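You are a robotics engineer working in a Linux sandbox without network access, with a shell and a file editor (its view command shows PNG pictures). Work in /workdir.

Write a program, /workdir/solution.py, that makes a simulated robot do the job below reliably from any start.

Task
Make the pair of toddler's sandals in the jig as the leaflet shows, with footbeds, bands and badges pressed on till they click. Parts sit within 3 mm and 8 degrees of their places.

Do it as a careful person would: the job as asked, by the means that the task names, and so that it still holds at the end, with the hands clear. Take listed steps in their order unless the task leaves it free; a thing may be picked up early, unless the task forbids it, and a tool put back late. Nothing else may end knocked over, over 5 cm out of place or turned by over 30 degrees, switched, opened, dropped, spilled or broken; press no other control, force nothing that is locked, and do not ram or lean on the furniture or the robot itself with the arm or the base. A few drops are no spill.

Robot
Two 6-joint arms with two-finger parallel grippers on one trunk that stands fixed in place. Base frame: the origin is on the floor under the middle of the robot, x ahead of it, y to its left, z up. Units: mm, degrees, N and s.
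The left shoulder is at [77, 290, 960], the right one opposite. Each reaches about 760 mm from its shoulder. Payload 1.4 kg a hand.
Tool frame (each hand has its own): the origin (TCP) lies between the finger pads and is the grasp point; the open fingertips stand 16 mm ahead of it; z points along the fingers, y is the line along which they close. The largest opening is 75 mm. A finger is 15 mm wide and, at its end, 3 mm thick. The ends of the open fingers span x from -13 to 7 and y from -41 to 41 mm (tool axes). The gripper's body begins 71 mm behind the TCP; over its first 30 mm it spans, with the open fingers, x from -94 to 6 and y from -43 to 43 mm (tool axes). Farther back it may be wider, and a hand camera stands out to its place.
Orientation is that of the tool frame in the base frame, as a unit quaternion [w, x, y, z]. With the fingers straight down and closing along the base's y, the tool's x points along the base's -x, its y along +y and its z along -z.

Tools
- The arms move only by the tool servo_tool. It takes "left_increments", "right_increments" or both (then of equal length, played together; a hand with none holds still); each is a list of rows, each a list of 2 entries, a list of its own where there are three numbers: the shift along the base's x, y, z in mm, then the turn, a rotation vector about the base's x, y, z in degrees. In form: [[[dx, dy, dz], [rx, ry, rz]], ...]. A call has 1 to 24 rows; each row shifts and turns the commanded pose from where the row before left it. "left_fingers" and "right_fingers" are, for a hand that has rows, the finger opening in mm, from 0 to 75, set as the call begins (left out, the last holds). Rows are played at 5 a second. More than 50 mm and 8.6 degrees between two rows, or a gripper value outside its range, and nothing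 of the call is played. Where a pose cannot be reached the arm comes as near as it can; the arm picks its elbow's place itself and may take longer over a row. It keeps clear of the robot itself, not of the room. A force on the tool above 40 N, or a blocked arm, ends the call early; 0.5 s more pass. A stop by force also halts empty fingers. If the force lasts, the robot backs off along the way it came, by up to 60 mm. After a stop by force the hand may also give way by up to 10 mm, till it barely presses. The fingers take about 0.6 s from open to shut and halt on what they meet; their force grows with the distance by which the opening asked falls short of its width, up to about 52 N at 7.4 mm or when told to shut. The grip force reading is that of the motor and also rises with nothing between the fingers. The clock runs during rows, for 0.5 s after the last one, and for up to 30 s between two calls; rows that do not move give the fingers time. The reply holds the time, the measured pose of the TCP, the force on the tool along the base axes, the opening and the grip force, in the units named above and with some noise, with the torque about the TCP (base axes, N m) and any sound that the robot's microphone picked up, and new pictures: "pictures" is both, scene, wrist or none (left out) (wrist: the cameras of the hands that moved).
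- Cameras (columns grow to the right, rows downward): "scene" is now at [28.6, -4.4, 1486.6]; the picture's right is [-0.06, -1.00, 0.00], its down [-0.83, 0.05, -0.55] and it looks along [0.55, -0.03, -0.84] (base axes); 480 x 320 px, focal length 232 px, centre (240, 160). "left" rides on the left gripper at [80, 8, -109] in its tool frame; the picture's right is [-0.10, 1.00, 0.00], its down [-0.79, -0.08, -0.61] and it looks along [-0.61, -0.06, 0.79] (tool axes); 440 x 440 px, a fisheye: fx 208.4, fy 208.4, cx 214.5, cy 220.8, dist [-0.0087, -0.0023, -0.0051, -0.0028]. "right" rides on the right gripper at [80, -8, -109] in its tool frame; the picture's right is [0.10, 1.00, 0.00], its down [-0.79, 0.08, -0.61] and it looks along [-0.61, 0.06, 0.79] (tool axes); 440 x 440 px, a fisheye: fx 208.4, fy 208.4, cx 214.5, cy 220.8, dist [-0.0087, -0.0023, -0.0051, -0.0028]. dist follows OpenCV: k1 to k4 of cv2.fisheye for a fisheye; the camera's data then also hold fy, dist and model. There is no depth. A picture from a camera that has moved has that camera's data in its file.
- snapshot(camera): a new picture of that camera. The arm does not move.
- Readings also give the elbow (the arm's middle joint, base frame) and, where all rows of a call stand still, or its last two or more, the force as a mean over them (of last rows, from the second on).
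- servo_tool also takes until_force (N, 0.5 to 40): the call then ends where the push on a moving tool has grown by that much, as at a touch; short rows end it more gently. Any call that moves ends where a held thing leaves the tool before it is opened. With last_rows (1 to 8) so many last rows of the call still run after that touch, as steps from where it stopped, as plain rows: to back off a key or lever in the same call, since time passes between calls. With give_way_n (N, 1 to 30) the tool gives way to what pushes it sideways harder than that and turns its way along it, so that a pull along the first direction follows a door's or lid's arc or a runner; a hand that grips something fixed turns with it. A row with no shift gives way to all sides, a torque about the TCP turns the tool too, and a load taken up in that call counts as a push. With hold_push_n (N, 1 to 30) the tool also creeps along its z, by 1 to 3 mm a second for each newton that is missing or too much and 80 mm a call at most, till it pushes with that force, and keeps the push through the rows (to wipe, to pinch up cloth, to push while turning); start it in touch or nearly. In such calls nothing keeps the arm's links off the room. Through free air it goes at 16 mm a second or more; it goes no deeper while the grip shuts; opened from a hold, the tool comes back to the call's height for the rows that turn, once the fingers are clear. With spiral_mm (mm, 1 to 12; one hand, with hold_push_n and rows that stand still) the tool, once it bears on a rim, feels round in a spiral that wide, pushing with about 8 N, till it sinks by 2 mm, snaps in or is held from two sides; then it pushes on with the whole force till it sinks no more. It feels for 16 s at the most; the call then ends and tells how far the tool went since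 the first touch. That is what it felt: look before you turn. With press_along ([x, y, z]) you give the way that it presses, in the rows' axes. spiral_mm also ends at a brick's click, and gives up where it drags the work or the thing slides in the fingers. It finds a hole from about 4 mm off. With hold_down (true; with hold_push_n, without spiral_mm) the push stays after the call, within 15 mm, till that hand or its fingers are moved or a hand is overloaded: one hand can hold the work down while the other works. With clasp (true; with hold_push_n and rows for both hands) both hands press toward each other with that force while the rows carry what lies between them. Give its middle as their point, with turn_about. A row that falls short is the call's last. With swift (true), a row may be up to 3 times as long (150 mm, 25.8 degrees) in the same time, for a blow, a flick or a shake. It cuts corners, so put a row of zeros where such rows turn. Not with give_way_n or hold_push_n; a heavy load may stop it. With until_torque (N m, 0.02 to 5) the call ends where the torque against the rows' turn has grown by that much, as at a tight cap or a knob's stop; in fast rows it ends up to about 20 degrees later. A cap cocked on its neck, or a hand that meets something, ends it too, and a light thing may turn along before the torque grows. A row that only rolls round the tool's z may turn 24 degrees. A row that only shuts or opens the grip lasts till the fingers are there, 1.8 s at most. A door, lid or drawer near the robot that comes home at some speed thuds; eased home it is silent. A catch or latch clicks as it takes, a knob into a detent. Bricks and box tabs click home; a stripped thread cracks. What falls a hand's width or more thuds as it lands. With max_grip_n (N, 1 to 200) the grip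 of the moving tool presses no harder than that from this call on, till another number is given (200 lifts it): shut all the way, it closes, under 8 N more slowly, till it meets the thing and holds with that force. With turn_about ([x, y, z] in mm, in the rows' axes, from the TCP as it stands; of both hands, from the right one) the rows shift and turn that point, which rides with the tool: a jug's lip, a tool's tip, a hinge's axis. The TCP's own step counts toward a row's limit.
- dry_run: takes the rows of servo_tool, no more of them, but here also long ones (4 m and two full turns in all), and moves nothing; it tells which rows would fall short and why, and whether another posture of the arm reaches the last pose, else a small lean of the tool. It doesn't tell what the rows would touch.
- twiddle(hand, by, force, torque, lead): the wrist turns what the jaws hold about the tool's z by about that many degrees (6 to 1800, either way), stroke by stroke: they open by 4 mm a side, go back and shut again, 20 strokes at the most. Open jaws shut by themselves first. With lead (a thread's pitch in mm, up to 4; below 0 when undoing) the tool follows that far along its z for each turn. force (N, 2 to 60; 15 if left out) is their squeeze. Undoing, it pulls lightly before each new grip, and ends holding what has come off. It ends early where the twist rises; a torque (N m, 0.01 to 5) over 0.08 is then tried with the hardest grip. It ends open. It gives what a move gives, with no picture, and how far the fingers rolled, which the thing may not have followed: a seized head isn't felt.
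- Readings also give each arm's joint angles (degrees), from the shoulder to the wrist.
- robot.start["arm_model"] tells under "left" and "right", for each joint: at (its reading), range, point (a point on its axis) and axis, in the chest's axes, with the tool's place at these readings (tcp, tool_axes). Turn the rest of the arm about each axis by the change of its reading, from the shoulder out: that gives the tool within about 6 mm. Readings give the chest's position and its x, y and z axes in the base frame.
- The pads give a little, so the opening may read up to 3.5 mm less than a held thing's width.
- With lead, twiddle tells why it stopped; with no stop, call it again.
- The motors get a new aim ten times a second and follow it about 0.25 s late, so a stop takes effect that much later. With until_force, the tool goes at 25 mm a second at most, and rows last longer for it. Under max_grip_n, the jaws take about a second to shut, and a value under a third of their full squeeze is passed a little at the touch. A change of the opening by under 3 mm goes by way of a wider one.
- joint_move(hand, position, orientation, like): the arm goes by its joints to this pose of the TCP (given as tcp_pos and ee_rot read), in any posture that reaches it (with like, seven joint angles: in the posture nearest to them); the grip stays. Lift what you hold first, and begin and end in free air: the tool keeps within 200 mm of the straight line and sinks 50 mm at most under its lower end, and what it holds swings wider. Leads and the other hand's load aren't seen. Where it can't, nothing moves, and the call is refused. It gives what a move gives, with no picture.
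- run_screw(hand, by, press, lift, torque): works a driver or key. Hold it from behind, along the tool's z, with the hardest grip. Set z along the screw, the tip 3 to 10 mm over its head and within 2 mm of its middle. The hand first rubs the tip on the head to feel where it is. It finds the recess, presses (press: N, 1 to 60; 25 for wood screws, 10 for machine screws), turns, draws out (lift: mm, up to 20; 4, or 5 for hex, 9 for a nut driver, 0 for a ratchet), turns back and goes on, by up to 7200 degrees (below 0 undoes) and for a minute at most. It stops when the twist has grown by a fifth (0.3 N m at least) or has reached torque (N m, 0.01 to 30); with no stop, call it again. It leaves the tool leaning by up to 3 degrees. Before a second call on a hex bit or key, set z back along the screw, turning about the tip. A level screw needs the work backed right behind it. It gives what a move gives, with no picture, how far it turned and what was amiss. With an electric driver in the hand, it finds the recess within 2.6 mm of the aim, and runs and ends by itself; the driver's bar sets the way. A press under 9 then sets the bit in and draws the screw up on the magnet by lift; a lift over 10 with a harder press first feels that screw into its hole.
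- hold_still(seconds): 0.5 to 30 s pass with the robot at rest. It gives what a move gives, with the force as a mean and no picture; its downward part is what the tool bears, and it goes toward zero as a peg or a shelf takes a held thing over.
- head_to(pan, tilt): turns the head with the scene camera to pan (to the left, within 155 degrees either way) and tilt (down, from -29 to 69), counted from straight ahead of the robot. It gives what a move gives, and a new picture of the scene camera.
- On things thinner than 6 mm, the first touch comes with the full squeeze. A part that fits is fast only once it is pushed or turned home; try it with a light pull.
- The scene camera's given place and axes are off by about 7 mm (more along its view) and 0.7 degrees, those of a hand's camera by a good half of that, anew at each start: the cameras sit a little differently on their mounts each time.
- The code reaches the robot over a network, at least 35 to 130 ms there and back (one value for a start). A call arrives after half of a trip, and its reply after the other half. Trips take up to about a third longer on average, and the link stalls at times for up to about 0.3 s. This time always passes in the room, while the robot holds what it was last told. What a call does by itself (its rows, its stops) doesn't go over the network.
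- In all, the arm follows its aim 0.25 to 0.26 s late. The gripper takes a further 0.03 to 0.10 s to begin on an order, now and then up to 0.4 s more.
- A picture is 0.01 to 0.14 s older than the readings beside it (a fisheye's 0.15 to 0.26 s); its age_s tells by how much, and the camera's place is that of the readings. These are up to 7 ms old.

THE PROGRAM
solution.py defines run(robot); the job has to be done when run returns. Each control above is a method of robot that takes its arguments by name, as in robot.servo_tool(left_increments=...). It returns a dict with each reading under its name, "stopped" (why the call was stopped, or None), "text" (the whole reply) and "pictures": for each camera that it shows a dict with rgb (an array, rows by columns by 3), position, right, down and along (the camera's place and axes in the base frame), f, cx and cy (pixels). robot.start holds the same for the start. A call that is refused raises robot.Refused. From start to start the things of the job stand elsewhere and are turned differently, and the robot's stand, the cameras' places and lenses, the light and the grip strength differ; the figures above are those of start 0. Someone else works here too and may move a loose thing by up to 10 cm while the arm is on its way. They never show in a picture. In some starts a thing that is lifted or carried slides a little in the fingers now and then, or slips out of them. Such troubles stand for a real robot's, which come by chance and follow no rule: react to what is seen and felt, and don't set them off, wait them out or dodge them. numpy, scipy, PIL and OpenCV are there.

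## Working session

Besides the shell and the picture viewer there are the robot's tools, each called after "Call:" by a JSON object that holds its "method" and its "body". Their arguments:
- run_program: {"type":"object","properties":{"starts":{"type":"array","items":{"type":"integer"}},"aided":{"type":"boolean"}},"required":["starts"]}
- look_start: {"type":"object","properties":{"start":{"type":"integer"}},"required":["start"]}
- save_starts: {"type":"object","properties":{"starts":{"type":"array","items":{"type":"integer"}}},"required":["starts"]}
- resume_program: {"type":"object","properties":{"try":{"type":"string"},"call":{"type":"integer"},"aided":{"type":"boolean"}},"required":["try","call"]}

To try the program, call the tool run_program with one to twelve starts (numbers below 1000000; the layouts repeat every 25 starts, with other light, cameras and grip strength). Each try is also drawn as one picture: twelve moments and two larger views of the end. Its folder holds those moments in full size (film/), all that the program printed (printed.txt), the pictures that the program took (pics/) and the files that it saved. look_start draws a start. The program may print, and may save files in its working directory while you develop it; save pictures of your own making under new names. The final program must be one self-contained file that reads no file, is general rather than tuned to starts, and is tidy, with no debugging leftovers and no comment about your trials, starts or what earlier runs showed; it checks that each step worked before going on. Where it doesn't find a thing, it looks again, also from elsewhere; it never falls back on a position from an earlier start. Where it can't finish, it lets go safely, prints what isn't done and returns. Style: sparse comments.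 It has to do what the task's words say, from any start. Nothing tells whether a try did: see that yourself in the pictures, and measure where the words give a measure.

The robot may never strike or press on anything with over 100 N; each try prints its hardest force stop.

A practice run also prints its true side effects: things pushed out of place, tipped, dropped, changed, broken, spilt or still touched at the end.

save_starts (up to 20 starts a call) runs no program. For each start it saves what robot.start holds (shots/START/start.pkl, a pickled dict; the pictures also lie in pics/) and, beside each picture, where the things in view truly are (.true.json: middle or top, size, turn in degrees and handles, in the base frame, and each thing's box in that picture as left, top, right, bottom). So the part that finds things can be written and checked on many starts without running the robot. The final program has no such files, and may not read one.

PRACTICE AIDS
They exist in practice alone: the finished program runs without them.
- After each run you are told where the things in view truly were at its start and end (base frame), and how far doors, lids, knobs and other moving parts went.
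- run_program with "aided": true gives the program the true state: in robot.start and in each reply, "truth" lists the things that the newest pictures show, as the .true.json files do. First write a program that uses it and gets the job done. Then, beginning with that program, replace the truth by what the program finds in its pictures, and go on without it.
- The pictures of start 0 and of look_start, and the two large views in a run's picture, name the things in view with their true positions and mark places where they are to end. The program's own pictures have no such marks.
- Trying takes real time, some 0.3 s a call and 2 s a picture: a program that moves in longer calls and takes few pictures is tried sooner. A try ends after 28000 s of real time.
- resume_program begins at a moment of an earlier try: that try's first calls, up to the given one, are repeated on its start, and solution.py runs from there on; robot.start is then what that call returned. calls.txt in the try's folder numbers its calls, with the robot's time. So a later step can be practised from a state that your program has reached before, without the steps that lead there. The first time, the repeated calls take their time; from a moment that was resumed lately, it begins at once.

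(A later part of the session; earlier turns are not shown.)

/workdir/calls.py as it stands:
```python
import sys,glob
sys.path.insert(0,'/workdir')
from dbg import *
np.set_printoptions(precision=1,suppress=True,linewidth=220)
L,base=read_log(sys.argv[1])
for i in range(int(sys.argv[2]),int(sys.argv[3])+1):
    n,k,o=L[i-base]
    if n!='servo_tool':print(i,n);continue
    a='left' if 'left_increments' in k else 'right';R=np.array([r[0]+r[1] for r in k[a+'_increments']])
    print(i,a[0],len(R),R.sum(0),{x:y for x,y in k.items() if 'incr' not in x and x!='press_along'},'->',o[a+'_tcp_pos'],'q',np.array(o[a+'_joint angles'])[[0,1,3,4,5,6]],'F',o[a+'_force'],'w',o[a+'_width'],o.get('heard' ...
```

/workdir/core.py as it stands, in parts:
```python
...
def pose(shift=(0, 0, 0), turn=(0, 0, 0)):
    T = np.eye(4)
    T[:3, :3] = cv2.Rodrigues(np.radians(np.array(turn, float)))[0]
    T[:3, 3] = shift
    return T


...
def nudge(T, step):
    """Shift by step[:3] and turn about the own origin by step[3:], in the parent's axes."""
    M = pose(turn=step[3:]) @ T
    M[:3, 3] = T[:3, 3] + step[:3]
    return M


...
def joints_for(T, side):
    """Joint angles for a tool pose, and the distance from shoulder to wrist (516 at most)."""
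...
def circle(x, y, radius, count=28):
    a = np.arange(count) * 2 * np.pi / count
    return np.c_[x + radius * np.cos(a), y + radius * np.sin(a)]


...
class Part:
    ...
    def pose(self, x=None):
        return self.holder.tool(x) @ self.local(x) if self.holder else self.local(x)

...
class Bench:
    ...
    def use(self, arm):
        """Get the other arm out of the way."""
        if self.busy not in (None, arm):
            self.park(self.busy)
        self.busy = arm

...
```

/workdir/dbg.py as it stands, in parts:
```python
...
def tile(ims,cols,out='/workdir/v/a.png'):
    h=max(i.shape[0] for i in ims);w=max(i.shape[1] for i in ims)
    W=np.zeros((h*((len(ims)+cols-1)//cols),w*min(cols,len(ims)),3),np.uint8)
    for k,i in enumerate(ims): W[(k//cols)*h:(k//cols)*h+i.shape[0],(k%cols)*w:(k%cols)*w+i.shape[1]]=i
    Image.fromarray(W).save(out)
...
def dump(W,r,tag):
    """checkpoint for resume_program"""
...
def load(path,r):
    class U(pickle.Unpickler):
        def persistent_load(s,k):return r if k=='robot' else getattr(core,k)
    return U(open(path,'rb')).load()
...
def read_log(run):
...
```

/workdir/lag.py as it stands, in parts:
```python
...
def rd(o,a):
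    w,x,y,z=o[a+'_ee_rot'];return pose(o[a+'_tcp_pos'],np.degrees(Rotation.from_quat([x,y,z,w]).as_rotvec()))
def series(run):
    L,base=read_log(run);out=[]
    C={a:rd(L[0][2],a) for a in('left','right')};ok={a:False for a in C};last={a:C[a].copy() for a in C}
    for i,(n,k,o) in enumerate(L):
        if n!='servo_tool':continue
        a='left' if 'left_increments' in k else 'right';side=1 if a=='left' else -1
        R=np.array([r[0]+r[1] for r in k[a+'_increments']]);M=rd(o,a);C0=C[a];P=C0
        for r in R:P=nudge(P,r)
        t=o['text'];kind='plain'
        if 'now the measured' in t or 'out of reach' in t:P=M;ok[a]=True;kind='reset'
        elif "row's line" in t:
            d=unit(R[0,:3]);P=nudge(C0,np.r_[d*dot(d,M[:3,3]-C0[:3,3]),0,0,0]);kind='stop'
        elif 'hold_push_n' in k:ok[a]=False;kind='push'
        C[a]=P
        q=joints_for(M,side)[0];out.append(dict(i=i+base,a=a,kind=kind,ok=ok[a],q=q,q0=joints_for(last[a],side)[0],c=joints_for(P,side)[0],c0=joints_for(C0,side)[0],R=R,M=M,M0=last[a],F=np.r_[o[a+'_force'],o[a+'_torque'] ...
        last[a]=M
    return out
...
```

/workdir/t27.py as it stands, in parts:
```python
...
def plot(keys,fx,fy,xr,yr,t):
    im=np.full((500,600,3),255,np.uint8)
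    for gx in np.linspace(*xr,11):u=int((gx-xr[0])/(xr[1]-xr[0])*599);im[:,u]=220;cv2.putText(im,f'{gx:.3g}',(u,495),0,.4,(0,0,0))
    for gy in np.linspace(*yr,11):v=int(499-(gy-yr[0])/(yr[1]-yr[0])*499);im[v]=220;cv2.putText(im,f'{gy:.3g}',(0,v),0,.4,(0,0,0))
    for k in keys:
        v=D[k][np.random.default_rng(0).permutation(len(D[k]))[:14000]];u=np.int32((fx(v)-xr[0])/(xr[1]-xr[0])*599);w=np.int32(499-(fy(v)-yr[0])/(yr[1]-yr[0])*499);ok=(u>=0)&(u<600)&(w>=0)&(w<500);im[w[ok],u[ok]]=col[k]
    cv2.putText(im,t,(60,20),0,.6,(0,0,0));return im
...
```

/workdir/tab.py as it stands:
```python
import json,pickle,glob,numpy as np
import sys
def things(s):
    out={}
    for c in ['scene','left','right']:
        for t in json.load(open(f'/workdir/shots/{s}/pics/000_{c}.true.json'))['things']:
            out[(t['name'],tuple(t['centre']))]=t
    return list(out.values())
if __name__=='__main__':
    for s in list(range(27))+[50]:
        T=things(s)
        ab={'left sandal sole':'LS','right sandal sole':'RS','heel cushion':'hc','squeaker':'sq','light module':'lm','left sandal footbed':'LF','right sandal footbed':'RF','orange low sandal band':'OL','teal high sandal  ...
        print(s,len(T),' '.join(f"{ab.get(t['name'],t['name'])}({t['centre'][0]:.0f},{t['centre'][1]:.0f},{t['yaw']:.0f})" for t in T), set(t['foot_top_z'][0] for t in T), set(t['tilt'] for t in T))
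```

```bash
cd /workdir; cat t19.py; export OMP_NUM_THREADS=1; python3 t19.py 025_151 114 170 "153,157,159,161,163,167" 3 70 3 2>&1 | tail -22 | cut -c1-200; python3 calls.py 025_151 158 166
```

```text
from dbg import *
from tab import things
run,ck,until=sys.argv[1],int(sys.argv[2]),int(sys.argv[3])
spy_truth(lambda:things(int(run.split('_')[1])%25))
show=[int(x) for x in sys.argv[4].split(',')] if len(sys.argv)>4 else []
replay(run,ck,until,show,*[int(x) for x in sys.argv[5:]])
confirm left light module 0.9 [669.75 668.54 747.68] tint 0.9107945
      TRUE err [-2.6  0.8  0.3] yaw -0 tilt 0/0 z 748
confirm left light module 1.0 [669.71 668.64 747.68] tint 0.8843738
      TRUE err [-2.6  0.9  0.3] yaw -0 tilt 0/0 z 748
grip 28.8 30 [-1.73 -1.66 -0.49 -0.15  0.06 -0.33]
refit left light module 0.9 (7, 0) [-0.5   0.17 -0.48  0.04 -0.1   0.06]
      TRUE err [-4.4  0.1  0.5] yaw 0 tilt 0/0 z 795
watch {'jig': 0.98, 'rim': 0.14, 'left sole': 0.95, 'right sole': 0.89} [-0.13 -0.26 -0.01  0.15 -0.15  0.06]
refit left light module 0.92 None [-0.5   0.17 -0.48  0.04 -0.1   0.06]
      TRUE err [-4.6 -0.3  0.3] yaw 0 tilt 1/0 z 786
watch {'jig': 0.98, 'rim': 0.1, 'left sole': 0.94, 'right sole': 0.81} [-0.12  0.28  0.33  0.11 -0.19  0.08]
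   near [ 0.19 -0.4   8.97 -0.03 -0.04 -0.31]
refit left light module 0.9 (-7, 0) [ 4.91  0.21  3.92  0.11 -0.06  0.04]
      TRUE err [-4.4  1.1 -6.3] yaw -0 tilt 2/2 z 778
watch {'jig': 1.0, 'rim': 0.12, 'left sole': 0.84, 'right sole': 0.88} [-0.1  -0.01  0.14  0.06 -0.22  0.07]
   miss [ 8.66 -0.41  0.99 -0.04 -2.23 -0.35] 1.42 [ 0.9 -0.4  0.1] 0
watch {'jig': 1.0, 'rim': 0.09, 'left sole': 0.93, 'right sole': 0.89} [-0.16  0.5  -0.51  0.12 -0.25  0.07]
refit left light module 0.45 (3.5, 0) [ 0.05 -0.21  4.97 -0.17  0.02 -3.95]
      TRUE err [-13.6   1.   -2.4] yaw -4 tilt 0/0 z 778
inspect left light module 0.45 5.19 [ 0.06 -0.22  4.97 -0.17  0.02 -3.95]
the left light module is not in its place
resight left light module [(np.float64(0.79), np.float64(1.2), array([576.41, 322.41, 739.7 ]))]
158 snapshot
159 l 3 [  2.6  -3.8 -12.1  -0.2   0.   -0.9] {'until_force': 14} -> [516.9, 311.2, 822.0] q [ -1.6  25.7 131.6 -32.6  89.6   1.2] F [-1.8, 1.2, 1.4] w 28.8  
160 snapshot
161 l 3 [-0.   0.9 -6.4 -0.4  0.3  0. ] {} -> [517.0, 311.5, 814.6] q [ -2.   27.2 131.5 -33.7  88.9   1.2] F [-2.0, 0.3, 1.3] w 28.8  
162 l 18 [  0.   0. -27.   0.   0.   0.] {'until_force': 6} -> [523.8, 311.8, 814.3] q [ -2.   28.7 131.6 -37.5  88.9   1.2] F [0.9, -0.4, 0.1] w 28.8  stopped in row 7 (
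163 snapshot
164 l 1 [0. 0. 0. 0. 0. 0.] {'left_fingers': 42.8} -> [523.3, 311.6, 813.6] q [ -2.   28.6 131.6 -37.2  88.9   1.2] F [-1.1, 0.2, -1.0] w 42.7  
165 l 3 [ 0.   0.  18.1  0.   0.   0. ] {} -> [522.0, 311.5, 830.4] q [ -1.9  25.1 131.3 -33.1  88.9   1.2] F [-0.1, 0.6, -2.9] w 42.7  
166 snapshot
```

```bash
cd /workdir; export OMP_NUM_THREADS=1; python3 t19.py 025_161 193 229 "212,216,218,222,227" 3 70 3 2>&1 | tail -32 | cut -c1-160; python3 calls.py 025_161 209 228
```

```text
plan right light module right 45 30 5 False
confirm right light module 0.87 [ 742.69 -326.3   747.7 ] tint 0.90908086
      TRUE err [-2.8 -2.   0.3] yaw -0 tilt 0/0 z 748
touch -1.14
confirm right light module 0.98 [ 744.95 -325.79  747.69] tint 0.9324308
      TRUE err [-0.5 -1.5  0.3] yaw -0 tilt 0/0 z 748
grip 28.8 30 [ 2.08 -0.19  3.54 -0.04 -0.4   0.02]
refit right light module 0.96 None [-0.94 -0.1  -0.67  0.03  0.1  -0.15]
      TRUE err [-0.2 -0.4  1.3] yaw 0 tilt 1/1 z 797
watch {'jig': 0.98, 'rim': 0.85, 'left sole': 0.87, 'right sole': 0.96} [ 0.49  0.3  -0.99 -0.09 -0.07  0.11]
refit right light module 0.96 None [-0.94 -0.1  -0.67  0.03  0.1  -0.15]
      TRUE err [-0.7 -0.2 -1. ] yaw 0 tilt 0/0 z 788
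watch {'jig': 1.0, 'rim': 0.71, 'left sole': 0.82, 'right sole': 0.92} [ 0.86  0.4  -0.38 -0.15 -0.09  0.08]
   near [ 0.57  0.2  10.45  0.17 -0.22 -0.05]
refit right light module 0.88 None [-0.94 -0.1  -0.67  0.03  0.1  -0.15]
      TRUE err [ 1.1 -1.2 -0.3] yaw 0 tilt 1/1 z 775
watch {'jig': 0.89, 'rim': 0.28, 'left sole': 0.82, 'right sole': 0.85} [ 0.23  0.95 -0.43 -0.17 -0.05  0.19]
   miss [ 0.69  0.48  4.19  0.2  -0.56 -0.04] 4.34 [0.4 1.1 1. ] 0
refit right light module 1.0 None [-0.95 -0.1  -0.67  0.03  0.1  -0.15]
      TRUE err [-2.7  2.8 -3.2] yaw 1 tilt 7/8 z 775
watch {'jig': np.float64(0.0), 'rim': 0.27, 'left sole': 0.79, 'right sole': 0.1} [ 0.85 -0.13  0.67  0.01 -0.33  0.19]
   miss [-1.38  3.04  3.3  -0.03 -7.83 -2.52] 4.8 [-2.  -5.1  9.5] 0
refit right light module 0.91 (0, 0) [-2.95  0.05 -2.34  0.55  0.13 -0.94]
      TRUE err [-2.1  4.3  3.1] yaw 2 tilt 7/7 z 785
watch {'jig': np.float64(0.0), 'rim': np.float64(0.0), 'left sole': 0.76, 'right sole': 0.09} [ 1.81 -0.88 -0.77 -0.31 -0.3   0.21]
STUCK
watch {'jig': 1.0, 'rim': 0.58, 'left sole': 0.83, 'right sole': 0.9} [ 1.76 -1.14 -1.48 -0.32 -0.06  0.03]
refit right light module 0.38 (-3.5, 0) [-0.08 -0.03 -5.69  0.03 -0.01  0.93]
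      TRUE err [ -2.6  -4.7 -13.3] yaw 4 tilt 0/0 z 778
inspect right light module 0.38 5.71 [-0.09 -0.03 -5.69  0.03 -0.01  0.93]
the right light module is not in its place
209 r 4 [-6.4  4.9  1.9 -0.1 -0.1 -0. ] {} -> [567.4, -59.5, 811.4] q [ 29.8  48.   84.    7.6 110.6  21.5] F [3.2, 1.1, -1.7] w 28.8  
210 snapshot
211 r 3 [ -0.8   2.  -13.9   0.5  -0.6  -0.2] {'until_force': 14} -> [567.0, -57.7, 801.1] q [ 30.   48.9  85.5   4.3 110.9  21.9] F [-0.1, -0.5, 1.6] w 28.8  
212 snapshot
213 r 3 [-0.9  0.1 -7.3 -0.   0.3  0. ] {} -> [566.9, -58.0, 794.2] q [ 29.9  49.6  86.1   3.1 110.6  21.9] F [0.5, 0.5, 1.8] w 28.8  
214 r 20 [  0.    0.  -28.5   0.    0.    0. ] {'until_force': 6} -> [567.5, -58.3, 788.0] q [ 29.9  50.3  86.4   1.7 110.7  22. ] F [0.1, 0.8, 2.8] w 28.8  stopped in row 7 (
215 r 15 [  0.    0.  -22.3   0.    0.    0. ] {'until_force': 9} -> [567.5, -58.1, 788.0] q [ 29.9  50.4  86.4   1.7 110.9  22. ] F [0.4, 1.1, 1.0] w 28.8  stopped in row 4 (
216 snapshot
217 r 1 [0. 0. 0. 0. 0. 0.] {'hold_push_n': 8, 'spiral_mm': 3} -> [561.7, -53.4, 783.8] q [ 32.4  49.6  93.6 -10.  117.2  22.9] F [-2.0, -5.1, 9.5] w 28.8  
218 snapshot
219 r 3 [0.  0.  3.8 0.  0.  0. ] {} -> [561.4, -52.9, 785.1] q [ 32.5  49.5  93.5  -9.7 117.2  23. ] F [2.8, -3.1, 6.0] w 28.8  
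220 r 3 [0. 0. 2. 0. 0. 0.] {} -> [561.1, -53.0, 785.4] q [ 32.4  49.3  93.6  -9.5 116.9  23. ] F [4.9, -1.3, 4.1] w 28.8  
221 r 3 [ 0.  0. 15.  0.  0.  0.] {} -> [559.1, -52.3, 796.1] q [ 32.3  47.6  93.3  -7.  116.2  23. ] F [7.5, -1.9, -1.2] w 28.8  
222 snapshot
223 r 23 [  0.   0. -33.   0.   0.   0.] {'until_force': 6} -> [562.2, -53.3, 791.6] q [ 32.3  48.7  93.3  -8.8 116.8  22.6] F [0.9, 0.3, -0.6] w 28.6  stopped in row 10 
224 r 20 [  0.    0.  -28.5   0.    0.    0. ] {'until_force': 9} -> [566.0, -52.1, 791.1] q [ 32.3  49.2  93.2 -10.4 117.   22.6] F [0.5, -0.1, -0.1] w 28.6  stopped in row 7 (
225 r 1 [0. 0. 0. 0. 0. 0.] {'right_fingers': 42.6} -> [565.7, -52.1, 790.9] q [ 32.3  49.2  93.2 -10.3 117.   22.7] F [1.0, -0.3, 0.2] w 42.8  
226 r 4 [ 0.   0.  33.9  0.   0.   0. ] {} -> [564.1, -53.2, 821.2] q [ 32.3  45.   92.6  -5.  117.   22.6] F [0.2, 0.5, -1.0] w 42.8  
227 snapshot
228 r 4 [ 0.  0. 30.  0.  0.  0.] {} -> [564.9, -53.2, 850.8] q [ 32.2  41.7  90.8   0.1 116.9  22.6] F [0.6, 0.7, -2.0] w 42.8  
```

View /workdir/v/a.png

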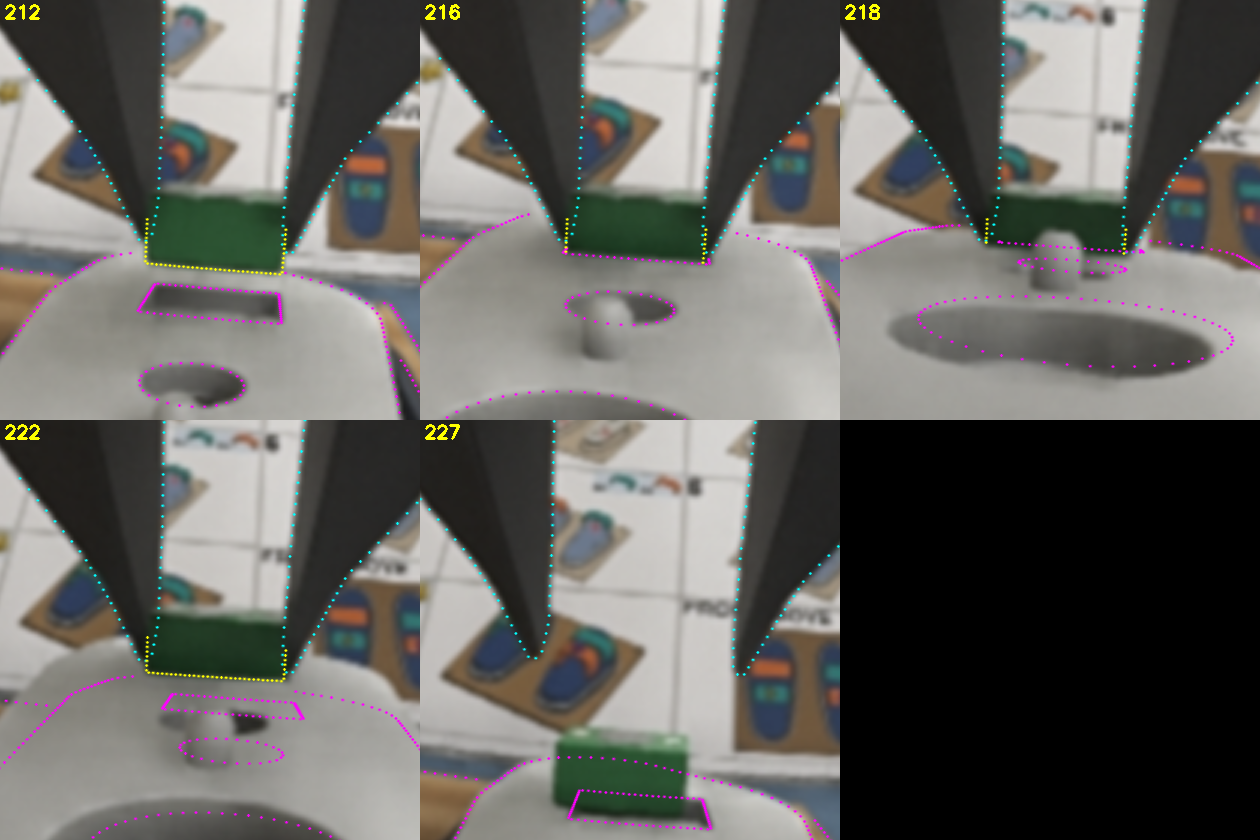

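```bash
cd /workdir; export OMP_NUM_THREADS=1; python3 calls.py 025_161 197 207 | cut -c1-170; awk '/checkpoint.*left star/,0' runs/025_start157/out.txt | grep -v -E "^(survey|watch)" | cut -c1-200 | head -14; grep "survey.*badge" runs/025_start157/out.txt | head -4; echo ======; awk '/checkpoint.*right low band/,0' runs/025_start163/out.txt | grep -v -E "^(survey)" | cut -c1-200 | head -48
```

```text
197 r 3 [  0.8   3.1 -18.9   0.1   0.    0.2] {'until_force': 14} -> [720.7, -327.7, 778.3] q [-2.6 74.2 41.8 18.4 88.4 -2.6] F [-2.6, 0.0, 0.2] w 48.0  
198 r 24 [  0.    0.  -35.1   0.    0.    0. ] {'until_force': 6} -> [720.3, -327.6, 776.1] q [-2.6 74.4 41.9 18.3 88.4 -2.6] F [2.9, -0.1, 0.8] w 48.0  stopped in row 3 
199 r 24 [  0.    0.  -35.7   0.    0.    0. ] {'until_force': 9} -> [720.2, -328.1, 757.7] q [-2.7 76.6 41.8 16.3 88.4 -2.6] F [4.2, 0.5, 2.1] w 48.0  stopped in row 17 
200 r 16 [  0.    0.  -23.2   0.    0.    0. ] {'until_force': 9} -> [720.4, -328.8, 757.3] q [-2.7 76.5 42.  16.  88.5 -2.6] F [3.0, 0.0, 2.9] w 48.0  stopped in row 6 (
201 snapshot
202 r 3 [ 1.8  1.3  7.7 -0.1  0.   0. ] {} -> [723.8, -327.5, 765.6] q [-2.6 76.6 40.2 17.4 88.5 -2.6] F [-6.0, 0.4, 1.4] w 48.0  
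203 r 3 [-1.6 -0.  -0.6 -0.   0.4 -0.1] {} -> [720.1, -327.7, 760.3] q [-2.6 76.4 41.4 17.  88.5 -2.6] F [4.5, 0.0, -1.6] w 48.0  
204 r 3 [ 2.1  0.1  4.7  0.  -0.4  0.1] {} -> [723.2, -327.1, 768.1] q [-2.5 76.4 39.9 18.1 88.5 -2.6] F [2.1, 0.8, 0.8] w 48.0  
205 r 3 [-1.2 -3.9 -3.  -0.   0.  -0.4] {} -> [719.9, -330.0, 761.6] q [-2.8 76.3 41.3 17.3 88.6 -2.5] F [4.9, -0.4, -2.2] w 48.0  
206 r 1 [0. 0. 0. 0. 0. 0.] {'right_fingers': 0.0} -> [720.0, -330.3, 761.5] q [-2.8 76.3 41.2 17.3 88.6 -2.5] F [-2.0, 0.0, 0.4] w 28.8  
207 r 3 [ 0.  0. 22.  0.  0.  0.] {} -> [721.5, -329.9, 785.7] q [-2.8 73.8 41.1 19.5 88.6 -2.5] F [-2.5, 0.5, -0.5] w 28.8  
== checkpoint 410 left star badge
plan left star badge right 4 21 5 False
confirm left star badge 0.02 [ 223.23 -136.79  758.5 ] tint 0.0
resight left star badge []
the left star badge is not where it was
resight left star badge [(np.float64(0.9), np.float64(1.46), array([ 226.02, -134.26,  751.  ]))]
plan left star badge right 4 21 5 False
confirm left star badge 0.02 [ 226.74 -136.26  758.5 ] tint 0.0
resight left star badge []
the left star badge is not where it was
resight left star badge [(np.float64(0.89), np.float64(1.47), array([ 226.14, -134.37,  751.  ]))]
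plan left star badge right 4 21 5 False
confirm left star badge 0.03 [ 229.88 -134.58  758.5 ] tint 0.0
resight left star badge []
survey left star badge 1.12 [ 227.06 -136.6   751.  ] -151.0
survey right flower badge 0.9 [226.16 -77.51 751.  ] -13.0
======
== checkpoint 378 right low band
plan right low band right 12 69 5 False
apart right low band [(True, np.float64(0.952)), (False, np.float64(0.827))]
confirm right low band 0.94 [ 292.48 -210.53  762.93] tint 0.88649344
confirm right low band 0.86 [ 292.6  -210.68  762.92] tint 0.8539394
grip 67.5 69 [-0.35 -0.18  1.27  0.1  -0.08  0.21]
refit right low band 0.88 None [-0.67 -0.04  0.34 -0.51  0.61 -0.08]
watch {'jig': 0.95, 'rim': 0.98, 'left footbed': 0.96, 'right footbed': 0.99, 'left low band': 0.91} [-0.12  0.81  0.18  0.02 -0.04  0.06]
refit right low band 0.87 None [-0.67 -0.04  0.34 -0.51  0.61 -0.08]
watch {'jig': 1.0, 'rim': 0.98, 'left footbed': 0.95, 'right footbed': 0.98, 'left low band': 0.92} [-0.05  0.71 -0.07  0.    0.    0.09]
   near [ 2.41  0.24 17.22  0.02 -0.37 -0.19]
   # 399 stopped in row 5 (right hand): force
   miss [-1.84  0.16 10.26  0.14  0.44  0.11] 10.44 [-3.1 -1.9 -0.3] 0
   # 400 the right tool went since the first touch: [1.0, -0.4, -1.2] heard: snap, pop
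   miss [-0.91 -0.11 -3.12  0.65 -1.17  0.47] -2.43 [ 1.2  1.  11.6] 0
   miss [-1.12 -0.3  -4.31  0.62 -1.16  0.81] -3.64 [-1.9 -0.3 14. ] 0
   miss [-1.12 -0.43 -4.6   0.54 -1.06  0.44] -4.01 [ 0.8 -0.2 16.8] 0
   # 405 right hand out of reach, approached as far as the arm can: row 1 (row 1: the arm can't take that pose from this posture; short by 0.0 mm and 3.0 degrees)
watch {'jig': 0.99, 'rim': 0.65, 'left footbed': 0.9, 'right footbed': 0.96, 'left low band': 0.78} [ 0.49  0.44 -0.85 -0.08 -0.13 -0.01]
   # 412 stopped in row 8 (right hand): force
   # 413 stopped in row 6 (right hand): force
   # 415 the right tool went since the first touch: [0.1, 0.0, 0.2]
pressed right low band [ 1.2  1.  10.3] 0
watch {'jig': 0.6, 'rim': 0.59, 'left footbed': 0.8, 'right footbed': 0.62, 'left low band': 0.96} [ 0.26  0.09 -0.35  0.09 -0.15  0.17]
   # 423 heard: snap stopped in row 19 (right hand): force
pressed right footbed [-0.1  1.   0.8] 1
watch {'jig': 0.84, 'rim': 0.57, 'left footbed': 0.49, 'right footbed': 0.09, 'left low band': 0.95} [-0.82  0.69 -0.33  0.24  0.22  0.12]
refit right low band 0.4 (3.5, -9) [ -0.48  -3.63   3.56  -0.79 -11.88  -0.49]
inspect right low band 0.4 12.1 [ -0.49  -3.63   3.57  -0.79 -11.88  -0.49]
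the right low band is not in its place
resight right low band [(np.float64(0.73), np.float64(1.02), array([ 568.18, -105.26,  740.  ]))]
plan right low band right 20 69 5 False
apart right low band [(True, np.float64(0.481)), (False, np.float64(0.489))]
confirm right low band 0.29 [ 574.57 -105.36  763.01] tint 0.94996905
resight right low band [(np.float64(0.47), np.float64(3.0), array([ 588.04, -118.95,  740.  ]))]
the right low band is not where it was
resight right low band [(np.float64(0.66), np.float64(1.45), array([574.57, -99.92, 740.  ]))]
plan right low band right 20 69 5 False
apart right low band [(True, np.float64(0.462)), (False, np.float64(0.463))]
confirm right low band 0.3 [ 573.74 -104.46  763.  ] tint 0.9700972
resight right low band [(np.float64(0.45), np.float64(3.06), array([ 587.19, -124.06,  740.  ]))]
the right low band is not where it was
resight right low band [(np.float64(0.66), np.float64(1.51), array([ 573.29, -102.97,  740.  ]))]
plan right low band right 20 69 5 False
apart right low band [(True, np.float64(0.462)), (False, np.float64(0.473))]
confirm right low band 0.31 [ 572.72 -104.29  763.01] tint 0.9772317
resight right low band [(np.float64(0.46), np.float64(3.14), array([ 585.21, -115.6 ,  740.  ]))]
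the right low band is not where it was
```

```bash
cd /workdir; export OMP_NUM_THREADS=1; python3 calls.py 025_163 395 428 | cut -c1-220; cat show.py; python3 - <<'EOF'
from dbg import *
ims=[]
for run,idx in(('025_163',(396,406,410,420,428)),('025_157',(411,412,413,414,415,416,417,418))):
    L,b=read_log(run)
    for i in idx:
        if L[i][0]=='snapshot':
            im=np.ascontiguousarray(list(L[i][2]['pictures'].values())[0]['rgb'][::-1,::-1]);cv2.putText(im,f'{run} {i}',(4,18),0,.6,(255,255,0),2);ims.append(im)
tile(ims,4)
EOF
```

```text
395 r 3 [0.  3.8 0.6 0.2 0.  0.5] {} -> [523.0, -107.8, 824.1] q [21.9 54.3 60.1 51.6 93.8 22.3] F [-4.3, -2.2, 0.4] w 67.5  
396 r 3 [-2.2 -0.3 -3.2 -0.   0.4  0.2] {} -> [517.9, -109.7, 817.9] q [21.9 54.1 61.6 51.1 93.7 22.1] F [3.7, 1.3, -0.2] w 67.5  
397 r 3 [ 2.8  1.7  2.9  0.2 -0.3 -0.1] {} -> [523.2, -106.9, 823.7] q [22.  54.3 60.2 51.4 93.7 22.1] F [-4.1, -2.3, -0.2] w 67.5  
398 r 3 [-2.5 -1.  -2.9 -0.2  0.5 -0.1] {} -> [521.4, -107.6, 820.7] q [21.9 54.7 60.1 51.7 93.5 22.1] F [-3.4, -1.9, 0.8] w 67.5  
399 r 22 [  0.    0.  -31.9   0.    0.    0. ] {'until_force': 6} -> [519.4, -108.6, 817.1] q [21.9 54.6 61.  51.1 93.4 22.1] F [-3.1, -1.9, -0.3] w 67.5  stopped in row 5 (
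400 r 1 [0. 0. 0. 0. 0. 0.] {'hold_push_n': 16, 'spiral_mm': 3} -> [520.1, -110.7, 803.8] q [21.6 53.6 66.1 45.4 93.4 21.7] F [1.2, 1.0, 11.6] w 67.5 snap, pop 
401 r 6 [ 0.  0.  0.  0.  0. -0.] {'hold_push_n': 14} -> [519.9, -110.9, 802.6] q [21.6 53.6 66.4 45.  93.3 21.4] F [-1.9, -0.3, 14.0] w 67.5  
402 r 6 [0. 0. 0. 0. 0. 0.] {'hold_push_n': 14} -> [519.9, -110.8, 802.3] q [21.6 53.8 66.2 45.2 93.4 21.7] F [0.8, -0.2, 16.8] w 67.5  
403 r 3 [0.  0.  7.4 0.  0.  0. ] {} -> [519.6, -111.2, 804.3] q [21.6 53.6 66.  45.6 93.4 21.7] F [-2.8, -0.6, 5.9] w 67.5  
404 r 3 [0. 0. 2. 0. 0. 0.] {} -> [519.1, -111.1, 804.9] q [21.6 53.7 65.8 46.  93.4 21.7] F [-2.7, -1.1, 4.2] w 67.5  
405 r 1 [0. 0. 0. 0. 0. 0.] {'right_fingers': 75.0} -> [520.7, -111.0, 805.6] q [21.6 53.5 65.8 45.7 93.5 21.7] F [1.2, 1.1, -0.2] w 75.1  
406 r 4 [ 0.   0.  46.7  0.   0.   0. ] {} -> [505.9, -116.8, 845.1] q [21.6 47.4 67.8 50.4 93.5 21.7] F [0.1, 0.0, -2.1] w 75.1  
407 r 6 [15.3  3.9 13.6  1.6 -9.8 24.1] {'right_fingers': 0.0} -> [520.9, -113.0, 858.3] q [21.4 41.6 76.3 38.1 87.4 -1.8] F [-2.4, -0.6, -0.8] w 0.0  
408 snapshot
409 r 3 [ -0.1   0.  -13.2   0.1  -0.3   0.4] {} -> [521.7, -112.5, 847.5] q [21.4 41.9 78.6 34.8 87.2 -2.2] F [1.5, 2.1, 1.0] w 0.0  
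410 r 3 [-0.9 -0.4 -2.4 -0.2  0.4  0.1] {} -> [522.0, -112.4, 845.6] q [21.3 42.3 78.2 35.  87.1 -2.4] F [-4.0, -0.7, 1.0] w 0.0  
411 r 3 [-1.2 -0.5 -0.5 -0.1  0.1 -0.2] {} -> [520.5, -112.4, 843.7] q [21.4 42.3 78.7 34.8 87.2 -2.3] F [-2.9, -1.7, -0.3] w 0.0  
412 r 19 [  0.   0. -28.   0.   0.   0.] {'until_force': 6} -> [520.6, -112.1, 839.6] q [21.5 42.6 79.1 34.  87.2 -2.3] F [-3.2, -1.9, -0.4] w 0.0  stopped in row 8 (
413 r 16 [  0.    0.  -23.9   0.    0.    0. ] {'until_force': 9} -> [519.8, -111.2, 838.8] q [21.6 42.6 79.4 33.8 87.2 -2.3] F [-3.1, -0.7, 0.7] w 0.0  stopped in row 6 (
414 r 3 [0. 0. 0. 0. 0. 0.] {'hold_push_n': 18} -> [519.8, -111.6, 835.0] q [21.5 42.7 80.  32.9 87.2 -2.3] F [-1.7, -1.6, 18.3] w 0.0  
415 r 3 [0. 0. 0. 0. 0. 0.] {'hold_push_n': 25, 'spiral_mm': 2} -> [520.2, -113.6, 837.0] q [21.3 39.9 85.3 27.2 87.2 -1.9] F [1.2, 1.0, 10.3] w 0.0  
416 r 3 [0.  0.  4.2 0.  0.  0. ] {} -> [520.1, -113.4, 837.8] q [21.3 39.8 85.2 27.3 87.1 -2.2] F [0.5, 0.1, 5.9] w 0.0  
417 r 3 [0. 0. 2. 0. 0. 0.] {} -> [518.9, -113.9, 838.3] q [21.3 39.9 84.9 28.2 87.1 -2.2] F [-2.0, -0.2, 1.8] w 0.0  
418 r 4 [ 0.  0. 30.  0.  0.  0.] {'right_fingers': 0.0} -> [508.2, -117.9, 859.7] q [21.3 38.2 81.8 35.9 87.1 -2.3] F [0.1, 0.5, -1.3] w 0.0  
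419 r 1 [0. 0. 0. 0. 0. 0.] {'right_fingers': 60.0} -> [508.3, -118.0, 860.1] q [21.3 38.2 81.6 36.  87.1 -2.3] F [-0.2, -0.3, -0.6] w 59.9  
420 r 10 [-20.9   0.3 -34.   17.2 -37.5   0.7] {'right_fingers': 0.0} -> [487.8, -119.3, 829.1] q [ 21.3  28.6 137.2 -51.2  85.2  -1.5] F [0.0, 0.0, 1.6] w 0.0  
421 snapshot
422 r 3 [ -1.7   3.5 -18.3   0.3   0.2   0.2] {} -> [486.2, -115.6, 809.9] q [ 21.8  32.9 137.2 -55.3  85.3  -0.9] F [-1.3, -1.6, 1.5] w 0.0  
423 r 19 [  0.   0. -28.   0.   0.   0.] {'until_force': 6} -> [498.1, -110.6, 806.9] q [ 21.8  38.7 136.7 -66.4  85.4  -0.9] F [-0.1, 1.0, 0.8] w 0.0 snap stopped in row 19 
424 r 4 [ 0.  0. 30.  0.  0.  0.] {'right_fingers': 0.0} -> [495.7, -111.6, 829.3] q [ 21.8  32.1 137.1 -58.7  85.3  -0.9] F [1.5, -0.2, -2.3] w 0.0  
425 r 1 [0. 0. 0. 0. 0. 0.] {'right_fingers': 60.0} -> [496.3, -110.1, 831.8] q [ 21.9  31.8 137.  -58.8  85.1  -0.8] F [-0.5, -0.4, -0.5] w 59.8  
426 snapshot
427 r 4 [ 0.  0. 30.  0.  0.  0.] {} -> [496.7, -110.6, 862.5] q [ 21.8  25.1 136.8 -52.2  85.2  -0.8] F [1.9, 0.9, -2.4] w 59.8  
428 r 10 [ -4.9 -15.8  97.9 -21.8  47.1  -1.1] {'right_fingers': 75.0} -> [491.2, -127.2, 963.3] q [21.2 37.1 58.8 65.4 87.5 -2.5] F [-5.0, -1.4, -1.0] w 74.7  
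import sys,pickle,glob,cv2,numpy as np
from PIL import Image
# show.py run from to [cols] [zoom] [half]
from dbg import read_log
L,base=read_log(sys.argv[1])
a,b=int(sys.argv[2]),int(sys.argv[3]);cols,k,h=[float(x) for x in (sys.argv[4:]+['4','2','100'][len(sys.argv[4:]):])];h=int(h);cols=int(cols)
ims=[]
for i,(n,kw,r) in enumerate(L):
    if a<=i+base<=b and n in('snapshot','head_to') and i:
        for c,p in r['pictures'].items():
            im=p['rgb']
            if c!='scene':im=im[::-1,::-1][max(225-h,0):225+h,max(222-h,0):222+h]
            im=cv2.resize(np.ascontiguousarray(im),None,fx=k,fy=k,interpolation=cv2.INTER_CUBIC);cv2.putText(im,f'{i+base} {c[0]}',(4,18),0,.6,(255,255,0),2);ims.append(im)
H=max(i.shape[0] for i in ims);Wd=max(i.shape[1] for i in ims)
W=np.zeros((H*((len(ims)+cols-1)//cols),Wd*min(cols,len(ims)),3),np.uint8)
for j,i in enumerate(ims): W[(j//cols)*H:(j//cols)*H+i.shape[0],(j%cols)*Wd:(j%cols)*Wd+i.shape[1]]=i
Image.fromarray(W).save('v/a.png')
```

View /workdir/v/a.png

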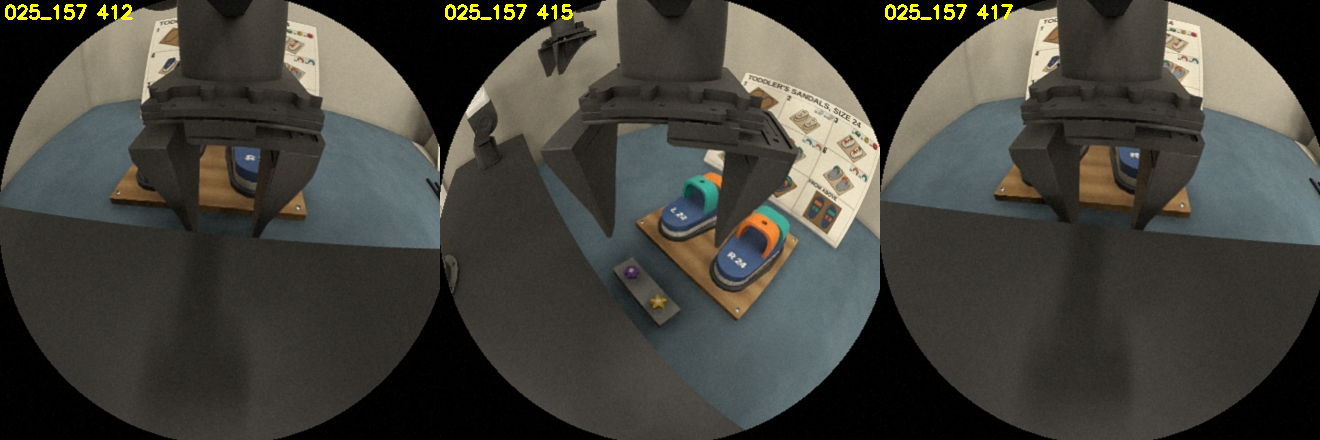

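```bash
cd /workdir; export OMP_NUM_THREADS=1; cat lag.py | head -40; cat > t41.py <<'EOF'
"""joint-level response to free moves: lag before/after"""
from dbg import *
def Tof(o,a):
    w,x,y,z=o[a+'_ee_rot'];return pose(o[a+'_tcp_pos'],np.degrees(Rotation.from_quat([x,y,z,w]).as_rotvec()))
R=[]
for d in sorted(glob.glob('runs/02[2-9]_start*')):
    run=d.split('/')[1].replace('start','')
    try:L,base=read_log(run)
    except Exception:continue
    if base:continue
    for a,s in(('left',1),('right',-1)):
        C=None;prev=Tof(L[0][2],a);C=prev;chainid=0
        for i,(n,k,o) in enumerate(L[1:],1):
            if a+'_ee_rot' not in o:continue
            T=Tof(o,a)
            if a+'_increments' in k:
                rows=np.array([r[0]+r[1] for r in k[a+'_increments']])
                if C is None or o['stopped'] or 'hold_push_n' in k or 'out of reach' in o['text']:
                    C0=prev if C is None else C;known=False;C=T if True else None;chainid+=1
                else:
                    C0=C
                    for r in rows:C=nudge(C,r)
                    q=lambda M:joints_for(M,s)[0]
                    R.append((run,a,i,chainid,len(rows),q(C0),q(C),q(prev),q(T),np.abs(rows.sum(0)[:3]).max(),k.get('until_force',0)))
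            prev=T
pickle.dump(R,open('/tmp/R.pk','wb'));print(len(R))
EOF
python3 t41.py; python3 - <<'EOF'
import pickle,numpy as np,matplotlib
matplotlib.use('Agg');import matplotlib.pyplot as plt
R=pickle.load(open('/tmp/R.pk','rb'))
f,A=plt.subplots(2,3,figsize=(16,10))
for j in range(6):
    x=np.array([r[6][j]-r[5][j] for r in R if r[9]<12 and r[4]==3]);y=np.array([r[8][j]-r[7][j] for r in R if r[9]<12 and r[4]==3])
    a=A.flat[j];a.plot(x,y,'.',ms=2);a.plot([-2,2],[-2,2],'r-',lw=.5);a.set_xlim(-2,2);a.set_ylim(-2.5,2.5);a.set_title(f'J{j+1}');a.grid()
plt.tight_layout();plt.savefig('v/a.png',dpi=90)
EOF
```

```text
import sys
sys.path.insert(0,'/workdir')
from dbg import *
def rd(o,a):
    w,x,y,z=o[a+'_ee_rot'];return pose(o[a+'_tcp_pos'],np.degrees(Rotation.from_quat([x,y,z,w]).as_rotvec()))
def series(run):
    L,base=read_log(run);out=[]
    C={a:rd(L[0][2],a) for a in('left','right')};ok={a:False for a in C};last={a:C[a].copy() for a in C}
    for i,(n,k,o) in enumerate(L):
        if n!='servo_tool':continue
        a='left' if 'left_increments' in k else 'right';side=1 if a=='left' else -1
        R=np.array([r[0]+r[1] for r in k[a+'_increments']]);M=rd(o,a);C0=C[a];P=C0
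        for r in R:P=nudge(P,r)
        t=o['text'];kind='plain'
        if 'now the measured' in t or 'out of reach' in t:P=M;ok[a]=True;kind='reset'
        elif "row's line" in t:
            d=unit(R[0,:3]);P=nudge(C0,np.r_[d*dot(d,M[:3,3]-C0[:3,3]),0,0,0]);kind='stop'
        elif 'hold_push_n' in k:ok[a]=False;kind='push'
        C[a]=P
        q=joints_for(M,side)[0];out.append(dict(i=i+base,a=a,kind=kind,ok=ok[a],q=q,q0=joints_for(last[a],side)[0],c=joints_for(P,side)[0],c0=joints_for(C0,side)[0],R=R,M=M,M0=last[a],F=np.r_[o[a+'_force'],o[a+'_torque']],k=k,span=joints_for(M,side)[1],side=side))
        last[a]=M
    return out
if __name__=='__main__':
    np.set_printoptions(precision=2,suppress=True,linewidth=220,formatter={'float':lambda v:f'{v:6.2f}'})
    for s in series(sys.argv[1]):
        if int(sys.argv[2])<=s['i']<=int(sys.argv[3]):
            fr=chain(s['q'],s['side']);ax=joint_axes(fr,s['side']);p=np.array([T[:3,3] for T in fr])
            tau=[ax[j]@(s['F'][3:]+np.cross(p[6]-p[j],s['F'][:3])/1000) for j in range(6)]
            print(s['i'],s['a'][0],f"{s['kind']:5s}",'dc',(s['c']-s['c0'])[:5],'dq',(s['q']-s['q0'])[:5],'lag',(s['c']-s['q'])[:5],'tau',np.array(tau)[:5])
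8485Traceback (most recent call last):
  File "<stdin>", line 1, in <module>
ModuleNotFoundError: No module named 'matplotlib'
```

View /workdir/v/a.png

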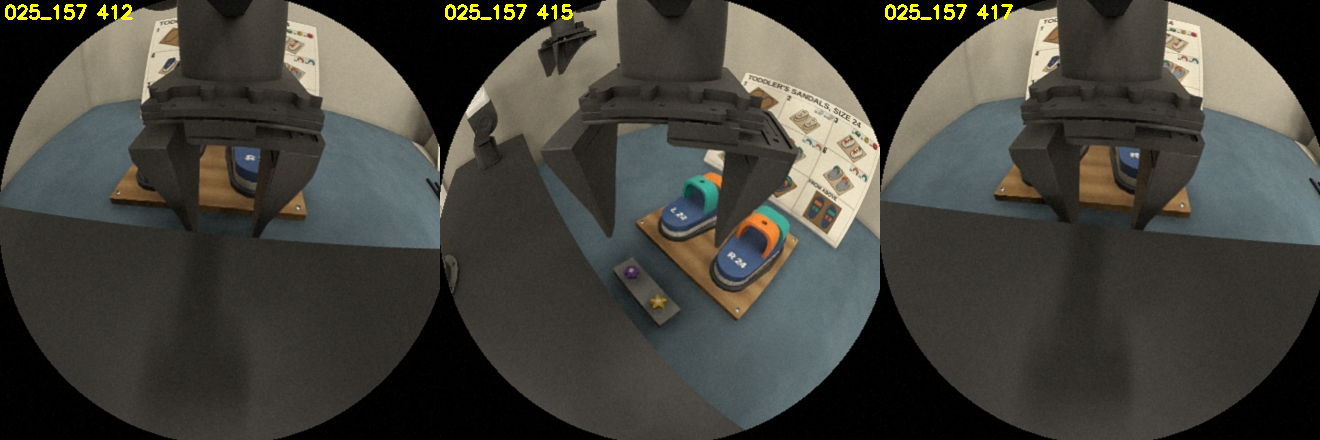

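```bash
cd /workdir; cat > plot.py <<'EOF'
import cv2,numpy as np
from PIL import Image
def panel(series,xl,yl,title,w=500,h=450,diag=True,step=0.5):
    im=np.full((h,w,3),255,np.uint8)
    P=lambda x,y:(int((x-xl[0])/(xl[1]-xl[0])*w),int(h-(y-yl[0])/(yl[1]-yl[0])*h))
    for v in np.arange(np.ceil(xl[0]/step)*step,xl[1],step):cv2.line(im,P(v,yl[0]),P(v,yl[1]),(120,)*3 if abs(v)<1e-6 else (225,)*3,1)
    for v in np.arange(np.ceil(yl[0]/step)*step,yl[1],step):cv2.line(im,P(xl[0],v),P(xl[1],v),(120,)*3 if abs(v)<1e-6 else (225,)*3,1)
    if diag:cv2.line(im,P(-9,-9),P(9,9),(255,150,150),1)
    for x,y,c in series:
        for a,b in zip(x,y):cv2.circle(im,P(a,b),1,c,-1)
    cv2.putText(im,title,(5,18),0,.55,(0,0,0),1);cv2.rectangle(im,(0,0),(w-1,h-1),(0,0,0),1);return im
def save(ims,cols):
    rows=[np.hstack(ims[i:i+cols]) for i in range(0,len(ims),cols)];Image.fromarray(np.vstack(rows)).save('/workdir/v/a.png')
EOF
python3 - <<'EOF'
import pickle,numpy as np
from plot import *
R=[r for r in pickle.load(open('/tmp/R.pk','rb')) if r[9]<12 and r[4]==3]
ims=[]
for j in range(6):
    x=np.array([r[6][j]-r[5][j] for r in R]);y=np.array([r[8][j]-r[7][j] for r in R])
    ims.append(panel([(x,y,(0,0,200))],(-2,2),(-2,2),f'J{j+1} moved vs commanded (grid .5)'))
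save(ims,3)
EOF
```

```text
(no output)
```

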